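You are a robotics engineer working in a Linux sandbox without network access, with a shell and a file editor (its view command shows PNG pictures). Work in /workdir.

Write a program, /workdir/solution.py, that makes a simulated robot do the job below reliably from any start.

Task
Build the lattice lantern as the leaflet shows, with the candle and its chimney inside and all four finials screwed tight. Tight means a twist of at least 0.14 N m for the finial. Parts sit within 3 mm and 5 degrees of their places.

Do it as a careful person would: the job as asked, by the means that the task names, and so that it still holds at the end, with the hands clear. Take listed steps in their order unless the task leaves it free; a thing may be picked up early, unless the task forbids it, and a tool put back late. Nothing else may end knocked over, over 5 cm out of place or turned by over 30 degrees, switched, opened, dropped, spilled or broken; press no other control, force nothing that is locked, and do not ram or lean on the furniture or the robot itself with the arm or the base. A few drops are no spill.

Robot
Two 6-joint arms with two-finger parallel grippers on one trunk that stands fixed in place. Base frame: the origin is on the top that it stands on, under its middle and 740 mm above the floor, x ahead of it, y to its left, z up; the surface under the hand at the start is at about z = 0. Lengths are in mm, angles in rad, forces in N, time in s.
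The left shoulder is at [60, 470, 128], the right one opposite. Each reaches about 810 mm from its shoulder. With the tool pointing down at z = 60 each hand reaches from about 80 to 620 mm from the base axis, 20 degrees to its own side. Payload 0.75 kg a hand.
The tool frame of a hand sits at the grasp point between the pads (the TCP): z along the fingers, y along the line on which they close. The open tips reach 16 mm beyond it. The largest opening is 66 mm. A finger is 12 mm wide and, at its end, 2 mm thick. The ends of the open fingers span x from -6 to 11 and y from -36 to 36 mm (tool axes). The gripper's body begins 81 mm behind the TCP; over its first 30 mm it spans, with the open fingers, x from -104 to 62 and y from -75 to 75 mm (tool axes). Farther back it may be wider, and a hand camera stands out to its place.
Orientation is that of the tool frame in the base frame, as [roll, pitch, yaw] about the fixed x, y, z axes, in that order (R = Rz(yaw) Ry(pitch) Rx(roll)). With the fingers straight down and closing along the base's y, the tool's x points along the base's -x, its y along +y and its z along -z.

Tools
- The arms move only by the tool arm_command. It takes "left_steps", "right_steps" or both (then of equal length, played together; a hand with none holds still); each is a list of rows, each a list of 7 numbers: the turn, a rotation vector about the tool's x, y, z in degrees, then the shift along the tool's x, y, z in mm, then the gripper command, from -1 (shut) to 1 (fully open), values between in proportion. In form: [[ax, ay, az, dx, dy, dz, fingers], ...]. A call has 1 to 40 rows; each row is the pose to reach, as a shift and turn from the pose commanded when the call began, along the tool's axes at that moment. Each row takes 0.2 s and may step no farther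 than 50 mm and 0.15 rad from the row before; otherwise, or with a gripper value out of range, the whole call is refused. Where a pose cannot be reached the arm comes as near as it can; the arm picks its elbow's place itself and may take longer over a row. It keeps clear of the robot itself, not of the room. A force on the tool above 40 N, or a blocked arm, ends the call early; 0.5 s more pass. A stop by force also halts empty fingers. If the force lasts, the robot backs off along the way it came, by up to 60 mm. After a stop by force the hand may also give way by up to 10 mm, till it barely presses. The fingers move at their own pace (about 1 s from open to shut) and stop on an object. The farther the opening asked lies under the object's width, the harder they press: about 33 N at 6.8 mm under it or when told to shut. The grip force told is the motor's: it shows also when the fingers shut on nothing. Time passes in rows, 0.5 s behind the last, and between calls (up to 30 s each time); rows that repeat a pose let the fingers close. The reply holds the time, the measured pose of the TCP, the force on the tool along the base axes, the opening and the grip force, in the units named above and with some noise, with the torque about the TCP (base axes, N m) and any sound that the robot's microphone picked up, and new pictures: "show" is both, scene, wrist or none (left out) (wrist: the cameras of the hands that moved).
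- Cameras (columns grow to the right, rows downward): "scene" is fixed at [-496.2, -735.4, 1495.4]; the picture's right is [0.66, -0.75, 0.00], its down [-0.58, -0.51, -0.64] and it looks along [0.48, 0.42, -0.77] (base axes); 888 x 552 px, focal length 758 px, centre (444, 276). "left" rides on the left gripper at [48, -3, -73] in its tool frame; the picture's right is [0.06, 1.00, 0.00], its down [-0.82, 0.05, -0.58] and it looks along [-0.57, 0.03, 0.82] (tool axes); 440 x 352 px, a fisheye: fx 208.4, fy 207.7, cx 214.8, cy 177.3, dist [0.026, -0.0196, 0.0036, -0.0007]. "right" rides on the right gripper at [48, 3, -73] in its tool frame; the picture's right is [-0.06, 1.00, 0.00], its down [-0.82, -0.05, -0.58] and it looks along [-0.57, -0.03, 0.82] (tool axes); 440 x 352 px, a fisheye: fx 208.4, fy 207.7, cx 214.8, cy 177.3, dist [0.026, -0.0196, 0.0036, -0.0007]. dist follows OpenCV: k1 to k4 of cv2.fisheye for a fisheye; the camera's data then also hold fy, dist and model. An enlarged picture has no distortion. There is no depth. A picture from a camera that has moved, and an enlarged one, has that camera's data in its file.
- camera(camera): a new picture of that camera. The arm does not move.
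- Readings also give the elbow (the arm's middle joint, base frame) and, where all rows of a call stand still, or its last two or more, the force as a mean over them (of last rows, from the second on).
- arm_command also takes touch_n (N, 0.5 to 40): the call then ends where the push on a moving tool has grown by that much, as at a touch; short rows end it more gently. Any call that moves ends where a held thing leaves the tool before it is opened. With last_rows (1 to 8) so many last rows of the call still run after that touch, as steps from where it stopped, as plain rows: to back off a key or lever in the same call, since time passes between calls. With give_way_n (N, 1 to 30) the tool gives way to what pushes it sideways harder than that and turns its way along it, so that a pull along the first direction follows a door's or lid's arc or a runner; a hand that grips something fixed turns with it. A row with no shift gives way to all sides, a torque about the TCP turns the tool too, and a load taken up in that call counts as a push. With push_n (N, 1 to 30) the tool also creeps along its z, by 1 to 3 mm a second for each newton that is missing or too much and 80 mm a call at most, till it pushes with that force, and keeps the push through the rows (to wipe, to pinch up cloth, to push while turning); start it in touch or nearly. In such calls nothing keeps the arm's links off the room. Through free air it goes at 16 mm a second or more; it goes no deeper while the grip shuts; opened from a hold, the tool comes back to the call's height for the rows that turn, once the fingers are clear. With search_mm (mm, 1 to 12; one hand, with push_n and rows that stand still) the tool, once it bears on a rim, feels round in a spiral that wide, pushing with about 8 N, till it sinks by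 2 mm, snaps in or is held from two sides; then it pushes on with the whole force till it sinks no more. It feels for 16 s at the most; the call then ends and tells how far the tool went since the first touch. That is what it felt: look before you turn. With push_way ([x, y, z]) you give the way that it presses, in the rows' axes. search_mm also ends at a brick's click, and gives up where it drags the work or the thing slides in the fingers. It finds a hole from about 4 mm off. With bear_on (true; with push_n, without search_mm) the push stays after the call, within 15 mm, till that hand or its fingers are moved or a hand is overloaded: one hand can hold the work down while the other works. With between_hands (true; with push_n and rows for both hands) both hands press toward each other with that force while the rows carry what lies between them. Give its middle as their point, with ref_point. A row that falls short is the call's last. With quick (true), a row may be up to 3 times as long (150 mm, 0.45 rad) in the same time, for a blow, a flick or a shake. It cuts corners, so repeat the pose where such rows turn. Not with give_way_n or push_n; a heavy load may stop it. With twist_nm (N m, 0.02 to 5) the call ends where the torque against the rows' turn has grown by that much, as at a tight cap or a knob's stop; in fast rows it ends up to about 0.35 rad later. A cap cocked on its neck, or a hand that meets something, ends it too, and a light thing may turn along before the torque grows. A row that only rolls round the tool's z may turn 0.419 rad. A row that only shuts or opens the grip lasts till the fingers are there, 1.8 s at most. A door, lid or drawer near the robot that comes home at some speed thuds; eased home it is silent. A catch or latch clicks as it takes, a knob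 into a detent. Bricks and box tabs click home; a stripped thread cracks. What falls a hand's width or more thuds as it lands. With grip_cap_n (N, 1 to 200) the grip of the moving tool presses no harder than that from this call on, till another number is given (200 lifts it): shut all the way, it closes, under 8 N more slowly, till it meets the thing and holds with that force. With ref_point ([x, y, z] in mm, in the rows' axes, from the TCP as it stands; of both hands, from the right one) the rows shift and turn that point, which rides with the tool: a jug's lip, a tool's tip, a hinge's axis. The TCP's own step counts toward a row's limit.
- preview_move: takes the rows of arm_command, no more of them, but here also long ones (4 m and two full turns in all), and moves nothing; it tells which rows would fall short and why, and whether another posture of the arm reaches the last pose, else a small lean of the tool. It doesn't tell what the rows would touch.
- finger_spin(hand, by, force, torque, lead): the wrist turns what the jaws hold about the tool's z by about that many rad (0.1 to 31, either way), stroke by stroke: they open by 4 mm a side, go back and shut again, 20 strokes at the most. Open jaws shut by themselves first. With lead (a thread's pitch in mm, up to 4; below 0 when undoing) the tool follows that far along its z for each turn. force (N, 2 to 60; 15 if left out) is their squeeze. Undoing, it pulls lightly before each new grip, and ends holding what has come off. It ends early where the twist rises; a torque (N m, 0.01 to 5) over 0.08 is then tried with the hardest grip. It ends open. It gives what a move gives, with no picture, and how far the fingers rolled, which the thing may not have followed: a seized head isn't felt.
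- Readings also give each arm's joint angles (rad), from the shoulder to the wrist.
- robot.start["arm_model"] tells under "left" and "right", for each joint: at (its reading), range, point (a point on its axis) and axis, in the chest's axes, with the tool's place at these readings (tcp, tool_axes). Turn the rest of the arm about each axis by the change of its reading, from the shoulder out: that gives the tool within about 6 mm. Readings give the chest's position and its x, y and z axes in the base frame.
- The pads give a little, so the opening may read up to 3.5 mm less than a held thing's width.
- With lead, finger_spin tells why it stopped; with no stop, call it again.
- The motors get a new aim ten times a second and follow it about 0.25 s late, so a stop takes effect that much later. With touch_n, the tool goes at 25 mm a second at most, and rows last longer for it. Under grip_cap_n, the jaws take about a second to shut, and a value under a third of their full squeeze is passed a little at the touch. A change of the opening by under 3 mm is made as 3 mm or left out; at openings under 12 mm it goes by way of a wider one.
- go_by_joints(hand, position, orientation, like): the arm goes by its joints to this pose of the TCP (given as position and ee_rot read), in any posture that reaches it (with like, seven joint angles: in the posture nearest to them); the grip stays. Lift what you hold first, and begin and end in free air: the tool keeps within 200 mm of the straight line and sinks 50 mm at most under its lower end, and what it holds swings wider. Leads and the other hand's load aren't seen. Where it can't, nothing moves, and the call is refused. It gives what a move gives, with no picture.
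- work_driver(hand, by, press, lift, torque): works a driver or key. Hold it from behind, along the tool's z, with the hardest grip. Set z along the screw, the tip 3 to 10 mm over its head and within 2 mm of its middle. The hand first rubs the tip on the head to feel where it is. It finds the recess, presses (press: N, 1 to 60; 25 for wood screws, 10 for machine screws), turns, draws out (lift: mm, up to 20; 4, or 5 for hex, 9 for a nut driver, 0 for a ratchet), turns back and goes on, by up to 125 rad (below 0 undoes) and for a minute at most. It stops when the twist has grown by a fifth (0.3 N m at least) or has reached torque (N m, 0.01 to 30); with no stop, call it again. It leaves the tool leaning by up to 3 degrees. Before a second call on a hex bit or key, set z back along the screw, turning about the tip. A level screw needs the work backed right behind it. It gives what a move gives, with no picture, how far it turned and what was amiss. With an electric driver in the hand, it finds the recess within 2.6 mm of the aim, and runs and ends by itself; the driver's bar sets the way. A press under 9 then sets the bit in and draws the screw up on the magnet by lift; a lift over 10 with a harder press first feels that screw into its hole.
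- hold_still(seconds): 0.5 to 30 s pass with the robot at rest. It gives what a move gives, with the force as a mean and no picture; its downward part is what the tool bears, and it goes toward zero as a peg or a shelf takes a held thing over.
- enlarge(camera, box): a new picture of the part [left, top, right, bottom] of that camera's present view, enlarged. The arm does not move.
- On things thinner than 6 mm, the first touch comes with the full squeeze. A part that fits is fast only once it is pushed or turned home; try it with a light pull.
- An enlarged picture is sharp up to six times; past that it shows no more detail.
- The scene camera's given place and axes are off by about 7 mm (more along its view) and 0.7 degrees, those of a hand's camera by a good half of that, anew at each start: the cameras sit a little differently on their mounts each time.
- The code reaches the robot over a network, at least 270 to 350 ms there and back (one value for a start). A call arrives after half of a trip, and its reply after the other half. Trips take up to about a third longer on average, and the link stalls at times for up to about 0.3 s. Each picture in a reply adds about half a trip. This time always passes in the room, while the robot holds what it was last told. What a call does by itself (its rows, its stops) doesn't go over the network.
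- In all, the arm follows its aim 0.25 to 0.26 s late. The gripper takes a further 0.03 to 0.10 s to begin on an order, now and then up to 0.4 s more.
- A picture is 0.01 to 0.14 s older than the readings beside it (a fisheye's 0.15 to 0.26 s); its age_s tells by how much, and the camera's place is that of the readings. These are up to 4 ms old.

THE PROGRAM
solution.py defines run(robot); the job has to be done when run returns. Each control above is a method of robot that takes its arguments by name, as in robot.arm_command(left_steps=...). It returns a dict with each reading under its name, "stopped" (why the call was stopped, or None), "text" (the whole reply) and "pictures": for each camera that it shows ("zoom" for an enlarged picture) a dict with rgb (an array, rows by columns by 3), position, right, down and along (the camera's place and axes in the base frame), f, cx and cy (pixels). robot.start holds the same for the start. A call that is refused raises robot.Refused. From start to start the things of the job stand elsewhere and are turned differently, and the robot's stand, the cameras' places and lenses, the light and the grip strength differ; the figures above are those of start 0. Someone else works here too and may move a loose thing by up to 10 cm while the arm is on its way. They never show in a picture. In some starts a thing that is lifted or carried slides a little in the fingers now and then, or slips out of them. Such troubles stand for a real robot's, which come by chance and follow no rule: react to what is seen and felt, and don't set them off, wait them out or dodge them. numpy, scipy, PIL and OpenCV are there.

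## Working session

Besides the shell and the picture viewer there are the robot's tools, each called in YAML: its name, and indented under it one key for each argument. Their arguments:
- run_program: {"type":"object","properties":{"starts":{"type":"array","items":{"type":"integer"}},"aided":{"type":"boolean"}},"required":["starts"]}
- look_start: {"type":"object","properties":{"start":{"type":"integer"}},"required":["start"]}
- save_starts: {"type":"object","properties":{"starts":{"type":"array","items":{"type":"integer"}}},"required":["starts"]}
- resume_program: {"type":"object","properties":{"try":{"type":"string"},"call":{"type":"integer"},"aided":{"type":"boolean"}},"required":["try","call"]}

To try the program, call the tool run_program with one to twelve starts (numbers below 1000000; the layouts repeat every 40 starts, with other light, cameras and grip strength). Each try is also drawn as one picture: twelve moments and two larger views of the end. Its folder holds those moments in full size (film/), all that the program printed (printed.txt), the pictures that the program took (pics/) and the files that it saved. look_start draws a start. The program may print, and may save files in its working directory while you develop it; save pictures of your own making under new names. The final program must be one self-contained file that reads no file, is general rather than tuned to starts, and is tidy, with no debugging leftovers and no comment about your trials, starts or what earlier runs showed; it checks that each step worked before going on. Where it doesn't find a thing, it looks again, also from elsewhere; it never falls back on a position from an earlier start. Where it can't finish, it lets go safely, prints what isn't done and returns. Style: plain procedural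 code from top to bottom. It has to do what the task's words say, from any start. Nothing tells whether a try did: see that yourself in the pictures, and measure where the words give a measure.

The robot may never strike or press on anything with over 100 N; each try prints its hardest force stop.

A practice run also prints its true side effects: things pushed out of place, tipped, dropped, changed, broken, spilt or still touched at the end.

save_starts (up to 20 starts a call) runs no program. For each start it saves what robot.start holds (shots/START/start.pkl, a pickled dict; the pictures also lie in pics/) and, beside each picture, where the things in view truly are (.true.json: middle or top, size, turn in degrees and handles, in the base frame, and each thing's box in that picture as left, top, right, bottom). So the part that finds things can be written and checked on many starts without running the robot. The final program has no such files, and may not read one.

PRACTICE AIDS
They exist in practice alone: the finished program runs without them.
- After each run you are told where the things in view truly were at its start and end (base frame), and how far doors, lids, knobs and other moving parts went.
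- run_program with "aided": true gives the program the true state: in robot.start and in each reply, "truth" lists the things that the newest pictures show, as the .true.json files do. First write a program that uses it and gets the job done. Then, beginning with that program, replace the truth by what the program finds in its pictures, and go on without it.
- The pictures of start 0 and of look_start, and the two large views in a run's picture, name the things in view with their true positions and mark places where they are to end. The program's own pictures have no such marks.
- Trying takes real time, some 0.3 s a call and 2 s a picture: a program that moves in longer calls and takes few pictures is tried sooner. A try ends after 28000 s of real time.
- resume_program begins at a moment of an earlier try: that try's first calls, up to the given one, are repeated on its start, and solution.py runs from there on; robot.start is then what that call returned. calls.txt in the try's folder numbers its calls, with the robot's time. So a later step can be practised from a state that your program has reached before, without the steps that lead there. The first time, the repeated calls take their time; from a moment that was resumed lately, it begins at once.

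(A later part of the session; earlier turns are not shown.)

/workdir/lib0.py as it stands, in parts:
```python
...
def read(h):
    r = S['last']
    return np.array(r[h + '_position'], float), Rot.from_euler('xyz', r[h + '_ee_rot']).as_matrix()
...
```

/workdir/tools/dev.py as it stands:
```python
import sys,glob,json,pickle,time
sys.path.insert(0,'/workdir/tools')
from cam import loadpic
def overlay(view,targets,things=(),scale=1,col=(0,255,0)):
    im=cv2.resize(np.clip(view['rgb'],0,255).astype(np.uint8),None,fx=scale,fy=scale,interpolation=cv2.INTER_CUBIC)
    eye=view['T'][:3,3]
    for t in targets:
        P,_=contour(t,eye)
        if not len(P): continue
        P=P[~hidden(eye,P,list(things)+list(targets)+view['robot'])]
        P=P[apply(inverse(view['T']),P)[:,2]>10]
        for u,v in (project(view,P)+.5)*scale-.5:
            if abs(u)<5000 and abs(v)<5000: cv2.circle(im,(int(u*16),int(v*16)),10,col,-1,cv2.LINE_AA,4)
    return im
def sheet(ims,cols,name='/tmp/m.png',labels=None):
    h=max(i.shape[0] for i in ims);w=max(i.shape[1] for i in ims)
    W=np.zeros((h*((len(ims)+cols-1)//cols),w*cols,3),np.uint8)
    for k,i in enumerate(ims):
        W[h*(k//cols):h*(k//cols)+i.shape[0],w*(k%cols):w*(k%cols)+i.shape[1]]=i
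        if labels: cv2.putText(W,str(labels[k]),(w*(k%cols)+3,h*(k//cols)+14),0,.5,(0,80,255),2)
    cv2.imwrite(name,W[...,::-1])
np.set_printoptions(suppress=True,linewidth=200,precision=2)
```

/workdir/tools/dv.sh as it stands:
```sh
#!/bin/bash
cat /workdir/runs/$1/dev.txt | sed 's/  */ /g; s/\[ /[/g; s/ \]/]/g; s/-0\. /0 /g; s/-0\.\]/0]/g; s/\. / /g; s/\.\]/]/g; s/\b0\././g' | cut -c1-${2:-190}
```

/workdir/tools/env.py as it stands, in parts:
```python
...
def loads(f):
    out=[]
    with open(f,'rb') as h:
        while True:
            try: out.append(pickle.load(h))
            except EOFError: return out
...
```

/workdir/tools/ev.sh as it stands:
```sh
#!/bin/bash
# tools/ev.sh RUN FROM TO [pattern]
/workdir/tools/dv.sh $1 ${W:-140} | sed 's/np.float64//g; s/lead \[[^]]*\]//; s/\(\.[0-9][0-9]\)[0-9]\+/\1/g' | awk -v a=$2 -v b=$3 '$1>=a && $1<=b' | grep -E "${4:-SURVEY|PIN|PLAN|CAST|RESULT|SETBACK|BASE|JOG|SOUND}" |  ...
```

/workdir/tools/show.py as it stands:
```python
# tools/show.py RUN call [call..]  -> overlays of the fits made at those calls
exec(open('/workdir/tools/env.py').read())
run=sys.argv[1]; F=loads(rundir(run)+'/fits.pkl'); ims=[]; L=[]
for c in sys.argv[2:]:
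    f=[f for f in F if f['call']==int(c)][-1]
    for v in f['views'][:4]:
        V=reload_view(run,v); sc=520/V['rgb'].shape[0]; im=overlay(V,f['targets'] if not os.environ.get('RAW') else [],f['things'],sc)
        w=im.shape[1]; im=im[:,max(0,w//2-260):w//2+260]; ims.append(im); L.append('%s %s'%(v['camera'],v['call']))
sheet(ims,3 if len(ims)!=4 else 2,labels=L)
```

```bash
cd /workdir && cat > /tmp/t.py <<'E'
exec(open('/workdir/tools/env.py').read())
R=loads('runs/029_start64/reads.pkl')
for r in R:
    if r['call'] in (1030,1039,1040,1048,1049,1050,1051,1052,1056,1069,1070,1071,1076,1088,1089,1090,1091): print(r['call'],round(r['clock'],1),r['left_position'],r['left_ft_force'],r['left_wrist_torque'],r['left_width'],r['left_grasp_force'],r['left_joint angles'][-1])
E
python3 /tmp/t.py; tools/ev.sh 029_start64 800 1105 "twist|PLAN finial|RESULT" | cut -c1-100 | tail -22; python3 tools/show.py 029_start64 1044 1064
```

```text
1030 2209.8 [237.5, 52.6, 185.7] [-2.4, 4.9, -6.7] [0.21, -0.06, 0.08] 19.6 22.7 -2.74
1039 2221.8 [236.5, 53.8, 185.2] [0.9, -1.7, -0.4] [-0.34, -0.19, -0.03] 19.6 23.4 2.779
1040 2230.6 [236.7, 54.2, 184.7] [1.0, -5.9, 0.8] [-0.04, -0.05, 0.05] 19.6 23.1 -2.745
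1048 2241.4 [238.0, 53.8, 186.6] [1.9, -3.0, 1.7] [0.09, 0.16, 0.02] 33.5 0.1 2.793
1049 2243.2 [237.0, 53.5, 186.5] [-1.0, 0.1, 0.0] [-0.03, 0.05, 0.02] 19.6 22.5 2.793
1050 2248.0 [237.1, 54.0, 186.4] [2.4, -7.3, 4.7] [0.42, 0.02, -0.02] 0.0 18.7 0.834
1051 2249.4 [237.2, 54.0, 186.5] [-2.9, 7.3, -3.8] [-0.44, -0.01, -0.02] 0.0 18.1 0.824
1052 2250.8 [237.1, 54.1, 186.4] [0.4, -0.5, -0.5] [-0.42, -0.05, 0.05] 0.0 17.9 0.805
1056 2256.5 [237.2, 54.4, 186.7] [-1.5, 2.1, 0.5] [-0.17, -0.22, 0.03] 0.0 17.8 0.723
1069 2283.4 [255.6, 69.3, 184.2] [7.9, -16.4, 5.3] [0.4, 0.03, 0.03] 19.6 23.1 2.723
1070 2285.3 [252.2, 67.7, 185.4] [0.1, 0.5, -1.2] [-0.14, 0.06, -0.04] 0.0 18.1 2.377
1071 2286.8 [252.2, 67.7, 185.4] [0.3, -0.1, -0.2] [-0.19, 0.04, 0.03] 0.0 18.6 2.365
1076 2293.8 [251.8, 67.5, 185.4] [0.2, -0.7, -0.5] [-0.2, 0.04, 0.0] 0.0 17.9 2.265
1088 2319.6 [257.8, 82.3, 185.5] [3.3, -6.3, -0.3] [-0.26, -0.05, -0.05] 20.2 23.2 2.77
1089 2321.2 [258.1, 82.6, 185.6] [-1.3, 3.2, 0.5] [-0.35, -0.13, -0.13] 19.7 23.0 2.517
1090 2322.6 [258.1, 82.6, 185.6] [0.2, 1.6, -0.3] [-0.1, 0.08, 0.11] 19.6 23.2 2.52
1091 2324.0 [258.1, 82.6, 185.6] [0.5, -0.8, 0.4] [0.01, 0.09, 0.25] 19.6 22.3 2.508
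876 twist False 1 .07 j 2.74 base [282 0] -.2
884 twist False 1 .10 j 2.74 base [282.5 .3] -.1
890 twist False 1 .05 j 2.74 base [283.1 1.3] -.2
900 twist False 1 .06 j 2.74 base [283.3 2.1] -.1
910 twist False 1 .03 j 2.74 base [283.3 2.8] .0
920 twist False 1 .07 j 2.75 base [283.4 3.2] -.1
930 twist True 3 .29 j -1.50 base [283.6 3.8] -.4
938 RESULT finial True [.1 -.3 .1 .1 .3 1.4] .63
938 PLAN finial left tilt -70 w 21 drop 0 merit -11 [124 78 12] lean 101 [416 358 16]
958 PLAN finial left tilt 0 w 21 drop 0 merit -15 [419 358 12] lean 0 seat
990 twist False 1 .04 j 2.74 base [283.6 6.2] -1.7
999 twist False 1 .01 j 2.74 base [285 2.1] -1.6
1005 twist False 1 .06 j 2.74 base [284.8 .8] -1.5
1016 twist False 1 .02 j 2.75 base [284.8 1] -1.3
1022 twist False 1 .02 j 2.74 base [283.4 .7] -.6
1030 twist False 1 .07 j 2.74 base [283.3 .6] -.7
1040 twist False 1 .05 j 2.74 base [282.6 1.3] -1.0
1056 twist False 7 .05 j -.72 base [283 2.2] -.8
1076 twist False 7 .01 j -2.27 base [290.2 7.7] -11.3
1091 twist True 3 .25 j -2.51 base [288.7 17.9] -15.6
1099 RESULT finial True [.5 -.1 .1 0 -.3 0] .54
1099 PLAN finial right tilt -70 w 21 drop 0 merit -5 [162 -229 24] lean 101 [321 -202 16]
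```

View /tmp/m.png

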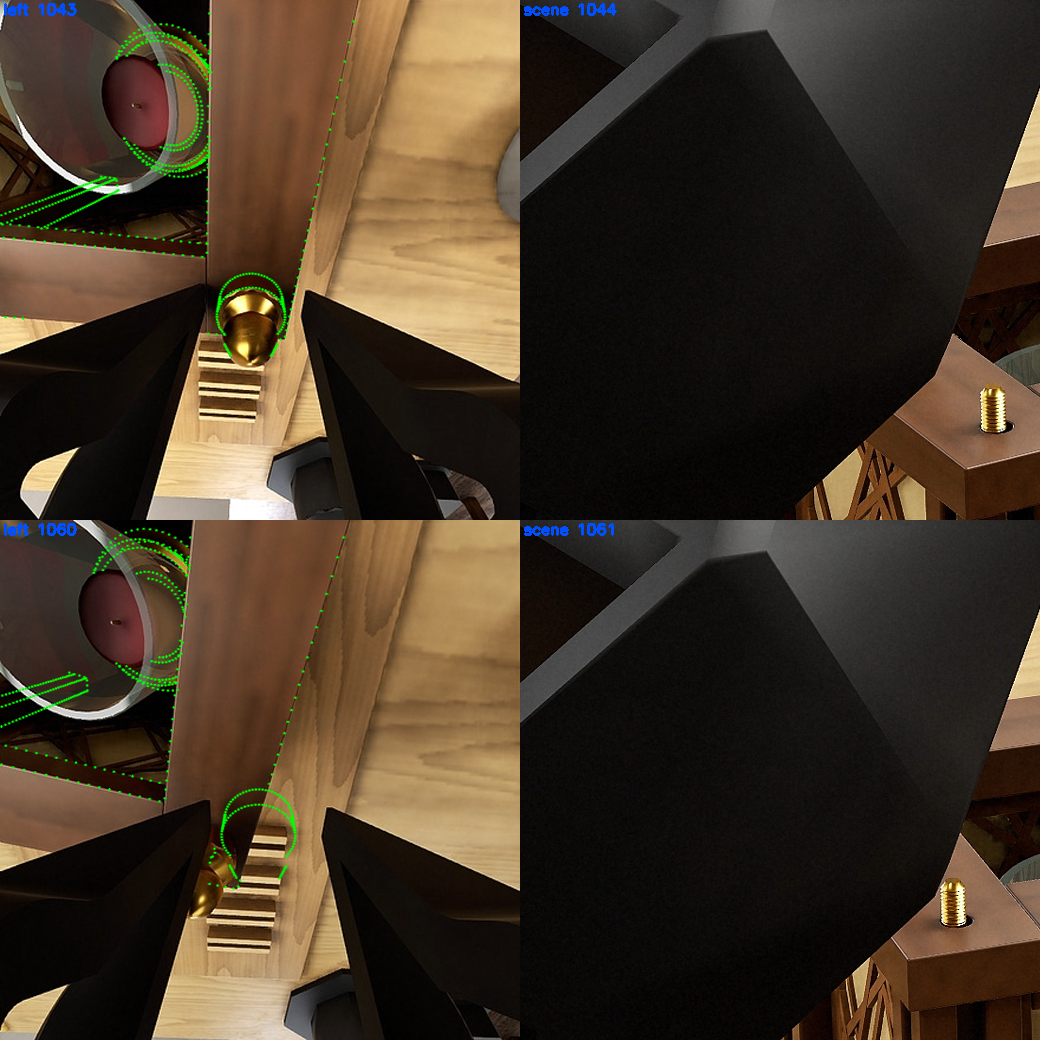

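```bash
cd /workdir && wc -l src/*.py && ls tools runs 2>/dev/null | head -80
```

```text
   68 src/a_math.py
  123 src/b_shapes.py
  180 src/c_vision.py
  289 src/d_arm.py
  169 src/e_look.py
  303 src/f_search.py
  134 src/g_grasp.py
  298 src/h_handle.py
  225 src/i_job.py
 1789 total
runs:
003_start1
004_start1
005_start1
006_start1
007_start0
007_start2
008_start2
009_start16
009_start19
010_start2
010_start3
011_start1
011_start10
011_start15
011_start3
012_start1
012_start10
012_start15
012_start18
012_start25
012_start3
013_start17
013_start19
013_start3
014_start3
015_start3
016_start3
017_start3
018_start3
019_start3
020_start3
021_start19
022_start19
023_start0
023_start14
023_start25
023_start6
024_start1
024_start10
024_start11
024_start12
024_start2
024_start4
024_start5
024_start7
024_start8
024_start9
025_start0
025_start1
025_start14
025_start20
025_start3
025_start5
025_start8
025_start9
026_start41
026_start42
026_start45
026_start48
026_start49
026_start51
026_start54
026_start60
026_start65
026_start69
027_start1
028_start44
028_start46
028_start47
028_start50
028_start52
028_start53
028_start55
028_start56
028_start57
028_start58
028_start59
028_start61
029_start62
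```

```bash
cd /workdir && cat src/h_handle.py
```

```text
# ---------------------------------------------------------------- taking things and putting them in place

def miss(hand, T, point):
    """How far a point (tool frame) is from where it would be with the tool at T."""
    return difference(T @ pose(point), tool_pose(hand) @ pose(point))


def steer(hand, T, point, within, tries=5):
    for _ in range(tries):
        if length(miss(hand, T, point) * (1, 1, 0.2, 20, 20, 40)) < within:
            break
        servo(hand, T, point)


def squeeze(plan):
    set_fingers(plan["hand"], 0, PARTS[plan["thing"]["kind"]]["squeeze"])
    if not min(plan["width"] - 4.5, 0.55 * plan["width"]) < ARMS[plan["hand"]]["width"] < plan["width"] + 4:
        raise Setback(f"the fingers missed the {plan['thing']['kind']}")


def close_in(hand, tool):
    """Lower the open fingers to the pose tool."""
    move_straight(hand, shift(z=18) @ tool)
    steer(hand, shift(z=16) @ tool, PAD, 1.5, 3)
    move_straight(hand, shift(z=1) @ tool, 6)
    steer(hand, tool, PAD, 0.7, 3)


def grasp(plan):
    hand, thing = plan["hand"], plan["thing"]
    arm, kind = ARMS[hand], thing["kind"]
    park(OTHER[hand])
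    thing["T"] = plan["start"]
    travel(hand, posture(hand, shift(z=LIFT) @ thing["T"] @ plan["grip"]), min(66.0, plan["width"] + 14.0))
    spread = [2, 2, 0.5, 0.015, 0.015, 0.04] if lean_of(thing["T"]) < 0.1 else [2, 2, 1, 0.04, 0.04, 0.05]
    refit(look_at(around(thing, 15), (hand, "scene")), [thing], [freedom([thing], spread)], (7, 2.5, 1.5))
    if thing["support"] < 0.3 or not (is_sure(thing) or "checked" in thing or kind == "rod"):
        raise Setback(f"the {kind} is not where it was")
    close_in(hand, thing["T"] @ plan["grip"])
    squeeze(plan)
    arm.update(held=thing, grasp=inverse(tool_pose(hand)) @ thing["T"])
    plan["start"] = thing["T"]


def rise(hand, height):
    """Go straight up by that height, or by as much of it as is in reach."""
    while height > 10 and reach(hand, shift(z=height) @ tool_pose(hand), 0.05) is None:
        height -= 10
    move_straight(hand, shift(z=height) @ tool_pose(hand), 8)


def let_go(plan, height=LIFT):
    arm = ARMS[plan["hand"]]
    arm["held"] = None
    relax(plan["hand"])
    set_fingers(plan["hand"], arm["opening"] or max(plan["width"], arm["width"]) + 8)
    rise(plan["hand"], height)


def set_down(plan, T):
    """Bring the held thing to the pose T on the table or in its rack."""
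    hand, over = plan["hand"], LIFT if plan["thing"]["kind"] == "post" else 22
    tool = shift(z=2.5 if lean_of(T) > 1 else 0) @ T @ inverse(ARMS[hand]["grasp"])
    travel(hand, posture(hand, shift(z=LIFT) @ tool))
    for _ in range(6):
        move_straight(hand, shift(z=over) @ tool, 8)
        steer(hand, shift(z=over - 2) @ tool, ARMS[hand]["grasp"][:3, 3], 1, 3)
        move_straight(hand, tool, 3)
        if miss(hand, tool, PAD)[2] > -10:
            break
    steer(hand, tool, PAD, 0.3, 1)


def check_place(hand, thing):
    """Look how a thing has come to rest under the hand, and search for it where it is not there."""
    found = pin_down(thing, look_at(around(thing, 35), (hand, "scene")))
    thing.update(T=found["T"], checked=True)
    if not is_sure(found) or (thing["kind"] == "candle" and lean_of(thing["T"]) > 1):
        rise(hand, 100)
        find_again(thing)


def locate(views, thing, spread, about=None, axes=None):
    """Fit the lantern and then a thing at it to the same views, so that the one is known closely against the other."""
    base = CELL["base"]
    lantern = [base] + [other for other in all_but(thing) if "seat" in other]
    marks = [base] + [other for other in lantern if other["kind"] in GUIDES.values()]
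    if refit(views, marks, [freedom(lantern, [1.5, 1.5, 0, 0, 0, 0.015])], (6,)) < 0.43:
        cast_about(look_at(around(base, 60), CAMERAS), marks, lantern, [15, 15, 0, 0, 0, 0.12], base["T"][:3, 3])
    frees = ([freedom(lantern, [1, 1, 0, 0, 0, 0.01])] + unsure(views)
             + [freedom([mark], [0.15, 0.15, 0, 0.001, 0.001, 0.004]) for mark in marks[1:]])
    fit(views, marks, THINGS, frees, (2.5,))
    free = freedom([thing], spread, about, axes)
    fit(views, [thing], THINGS, [free], (4 * max(spread), 2.5))
    fit(views, [thing] + marks, THINGS, [free] + frees, (1.5,))


def measure(hand, seat, slip):
    """Find where the held thing lies in the fingers, and where the lantern is."""
    thing, tool = ARMS[hand]["held"], tool_pose(hand)
    views = look_at(np.vstack([around(thing, 12), ball(apply(place_of(seat), (0, 0, seat["entry"] - 10)), 45)]), CAMERAS)
    spread, pivot = np.array([1, 0.4, 1, 0.008, 0.025, 0.008]), (apply(tool, PAD), tool[:3, :3])
    locate(views, thing, slip * spread, *pivot)
    if not is_sure(thing) or thing["kind"] == "panel":  # the edges of a panel's rails are easily taken for each other
        cast_about(views, [thing], [thing], [4, 1, 4, 0.03, 0.06 if is_sure(thing) else 0.25, 0.03], *pivot)
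        locate(views, thing, spread, *pivot)
    if thing["support"] < 0.3:
        raise Setback(f"the {thing['kind']} is not to be made out in the fingers")
    ARMS[hand]["grasp"] = inverse(tool) @ thing["T"]


SEATS = [{"kind": kind, "T": T, "entry": entry, "depth": depth, "hover": hover} for kind, entry, depth, hover, places in (
    ("cup", 4, 4, 130, [shift(z=22)]), ("candle", 8, 8, 90, [shift(z=26)]), ("chimney", 14, 9, 85, [shift(z=26)]),
    ("post", 146, 26, 162, [shift(x, y, 16) for y in (-52, 52) for x in (52, -52)]),
    ("panel", 119, 9, 155, [turn(z=k * np.pi / 2) @ shift(0, -52, 22) for k in (0, 1, 3, 2)]),
    ("frame", 21, 9, 38, [shift(z=141)]), ("finial", 9, 4.5, 26, [shift(x, y, 153) for x, y in RODS]),
    ("hood", 6, 6, 50, [shift(z=147)])) for T in places]
GUIDES = {"candle": "cup", "chimney": "cup", "panel": "post", "hood": "frame"}


def place_of(seat):
    """Where a part belongs, given the play of the parts that guide it."""
    T = CELL["base"]["T"] @ seat["T"]
    guides = [thing for thing in THINGS if "seat" in thing and thing["kind"] == GUIDES.get(seat["kind"])
              and length(difference(thing["T"], T)[:2]) < 60]
    tops = [apply(guide["T"] - CELL["base"]["T"] @ guide["seat"]["T"], UP * SHAPES[guide["kind"]]["corners"].max(0))
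            for guide in guides]
    return shift(*np.mean(tops, 0)[:2]) @ T if guides else T


def tool_over(hand, seat, height):
    return place_of(seat) @ shift(z=height) @ inverse(ARMS[hand]["grasp"])


def height_over(thing, seat):
    return thing["T"][2, 3] - place_of(seat)[2, 3]


def has_entered(thing, seat):
    return (height_over(thing, seat) < seat["entry"] - seat["depth"] / 2 and lean_of(thing["T"]) < 0.09
            and length(difference(thing["T"], place_of(seat))[:2]) < 6)


def sway(hand, T, sizes):
    """Press towards T while the hand sways to and fro through it, in ever new directions."""
    command = commands_for(hand, [posture(hand, T)])[0]
    k = np.arange(24)[:, None]
    swings = np.sin(np.pi * k / 23) * np.cos([1.0, 1.0, 0, 0.9, 0.9, 0.7] * k) * np.cos(0.3 * k - np.pi / 2 * np.arange(6))
    send(hand, [nudged(command, swing * sizes) for swing in swings])


def enter(hand, seat, drop):
    """Start the held thing into its seat, and look whether it has gone in or has only moved in the fingers."""
    arm, thing, entry, depth = ARMS[hand], ARMS[hand]["held"], seat["entry"], seat["depth"]
    for _ in range(8):
        if gap(arm_parts(hand, posture(hand, tool_over(hand, seat, drop)))[2:], surroundings(thing)[0]) < -3:
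            raise Setback(f"the {thing['kind']} has moved too far in the fingers")
        move_straight(hand, tool_over(hand, seat, entry + 7), 8)
        measure(hand, seat, 1)
        foot = arm["grasp"][:3, 3]
        steer(hand, tool_over(hand, seat, entry + 3), foot, 0.6)
        for height in entry - np.minimum([0, 2, 4, 9, *np.arange(9, max(10, depth), 4)], depth):
            if height_over(thing, seat) > max(height, entry - 0.75 * depth):
                servo(hand, tool_over(hand, seat, max(height, height_over(thing, seat) - 4)), foot, 0.8)
        for size in (2, 3):
            if not has_entered(thing, seat):
                goal = tool_over(hand, seat, min(entry, height_over(thing, seat)) - 6)
                twist = 0.09 if seat["kind"] == "chimney" else 0.01
                sway(hand, shift(*0.5 * miss(hand, goal, foot)[:2]) @ goal, np.array([size, size, 0, 0, 0, twist]))
        measure(hand, seat, 2)
        if has_entered(thing, seat):
            return
        move_straight(hand, shift(z=entry + 14 - height_over(thing, seat)) @ tool_pose(hand), 8)
    raise Setback(f"the {seat['kind']} does not go in")


def push_home(hand, seat, drop):
    arm, kind = ARMS[hand], seat["kind"]
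    if height_over(arm["held"], seat) > drop + 30:
        set_fingers(hand, 0, 4)
        while height_over(arm["held"], seat) > drop + 12:
            before = height_over(arm["held"], seat)
            move_straight(hand, tool_over(hand, seat, max(drop + 8, before - 30)), 5)
            if height_over(arm["held"], seat) > before - 2:
                raise Setback(f"the {kind} sticks")
    move_straight(hand, tool_over(hand, seat, drop - 1), 4)
    if not drop and height_over(arm["held"], seat) > 1:
        sway(hand, tool_over(hand, seat, -2), np.array([1.5, 1.5, 0, 0.015, 0.015, 0.04]))


def jog(seat):
    """Shake a post low down between half open fingers, so that it drops from the rim into its pocket."""
    post, foot = seat["part"], {"kind": "post foot", "T": place_of(seat) @ shift(z=6)}
    plan = best_of(takings(foot, surroundings(post)))
    hand, grip = plan["hand"], inverse(place_of(seat)) @ plan["start"] @ plan["grip"]
    seat["hand"] = hand
    park(OTHER[hand])
    travel(hand, posture(hand, shift(z=80) @ place_of(seat) @ grip), 36)
    locate(look_at(around(post, 30), (hand, "scene")), post, [1, 1, 1, 0.01, 0.01, 0.03], middle_of(post))
    tool, corners = place_of(seat) @ grip, [(0, 0), (4, 4), (-4, -4), (0, 0), (4, -4), (-4, 4), (0, 0)]
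    close_in(hand, tool)
    set_fingers(hand, 25)
    follow(hand, [posture(hand, shift(*spot) @ tool) for a, b in zip(corners, corners[1:]) for spot in np.linspace(a, b, 7)])
    set_fingers(hand, 36)
    rise(hand, 70)


def roll(hand, angle, stride, **options):
    """Roll the wrist to that angle."""
    by = angle - ARMS[hand]["joints"][5]
    send(hand, [ARMS[hand]["command"] @ turn(z=a) for a in np.linspace(0, by, 2 + int(abs(by) / stride))[1:]], **options)


def tighten(hand):
    """Roll the wrist on by one stroke. Tells whether the finial stops it, and then stands well over the twist asked for."""
    try:
        roll(hand, 2.75, 0.14, twist_nm=0.2)
    except Setback:
        for _ in range(6):
            send(hand, [ARMS[hand]["command"] @ turn(z=angle) for angle in (0.01, 0.02, 0.02)])
            if ARMS[hand]["twist"] > 0.24:
                return True
    return False


def screw(plan):
    """Turn a finial down stroke by stroke, and centre the hand on it anew for each one."""
    hand, seat, finial = plan["hand"], plan["seat"], plan["thing"]
    ARMS[hand]["held"] = None
    relax(hand)
    park(OTHER[hand])
    for stroke in range(12):
        seat["tight"] = tighten(hand)
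        if seat["tight"]:
            return
        set_fingers(hand, 34)
        if ARMS[hand]["adrift"]:
            fix_command(hand)
        if tool_pose(hand)[2, 3] < place_of(seat)[2, 3] + 17.5:
            rise(hand, 8)
        roll(hand, -2.8, 0.4)
        finial["T"] = place_of(seat) @ shift(z=max(0, 4 - 0.7 * stroke))
        locate(look_at(ball(finial["T"][:3, 3], 60), (hand, "scene")), finial, [0.3, 0.3, 1.5, 0, 0, 0])
        upright = turn(z=np.arctan2(*tool_pose(hand)[1::-1, 0])) @ turn(x=np.pi)
        steer(hand, pose(apply(place_of(seat), (0, 0, 20.5))) @ upright, (0, 0, 12), 0.6, 4)
        squeeze(plan)
    raise Setback("the finial does not get tight")


def insert(plan):
    """Take a part to its seat, or take hold again of one that is not yet home."""
    hand, thing, seat = plan["hand"], plan["thing"], plan["seat"]
    seat["T"] = seat["T"] @ inverse(place_of(seat)) @ plan["end"]
    grasp(plan)
    if "part" not in seat:
        rise(hand, LIFT)
        postures = [posture(hand, tool_over(hand, seat, z)) for z in (seat["entry"], plan["drop"], seat["hover"])]
        travel(hand, postures[-1])
        watch(OTHER[hand], apply(place_of(seat), (0, 0, seat["entry"] + 5)), postures)
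        measure(hand, seat, 2.5)
        if length(difference(thing["T"], place_of(seat))[:2]) > 4:
            move_straight(hand, tool_over(hand, seat, seat["hover"] - 5), 8)
        enter(hand, seat, plan["drop"])
        seat["part"], thing["seat"] = thing, seat
    if seat["kind"] == "finial":
        screw(plan)
    else:
        push_home(hand, seat, plan["drop"])
    let_go(plan, LIFT if seat["entry"] > 100 else max(LIFT, seat["hover"]))


def is_seated(seat, hand):
    """Look whether the part that the hand has let go sits in its seat."""
    thing = seat["part"]
    if ARMS[OTHER[hand]]["parked"]:
        watch(OTHER[hand], apply(place_of(seat), (0, 0, seat["entry"] + 5)), [ARMS[hand]["joints"]])
    views, results = look_at(around(thing, 30), CAMERAS), []
    for T in (place_of(seat) @ shift(z=2), thing["T"]):
        thing["T"] = T
        locate(views, thing, [1, 1, 3, 0.015, 0.015, 0.06], middle_of(thing))
        results.append((thing["support"], inverse(place_of(seat)) @ thing["T"]))
    support, offset = max(results, key=lambda result: result[0])
    thing.update(T=place_of(seat) @ offset, support=support)
    if not is_sure(thing):
        cast_about(views, [thing], [thing], [5, 5, 5, 0.15, 0.15, 0.1], middle_of(thing))
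    offset, period = inverse(place_of(seat)) @ thing["T"], 2 * np.pi / PARTS[seat["kind"]]["turns"]
    twisted = period > 1 and abs((yaw_of(offset) + period / 2) % period - period / 2) > 0.06
    aside = length(middle_of(dict(thing, T=offset))[:2])
    if thing["support"] < 0.3:
        find_again(thing)
    elif aside < 2.7 and offset[2, 3] < 1.8 and lean_of(offset) < 0.045 and not twisted:
        return seat.get("tight", seat["kind"] != "finial")
    elif seat["kind"] not in ("post", "panel", "frame", "finial") or not has_entered(thing, seat):
        del thing["seat"], seat["part"]
    return False
```

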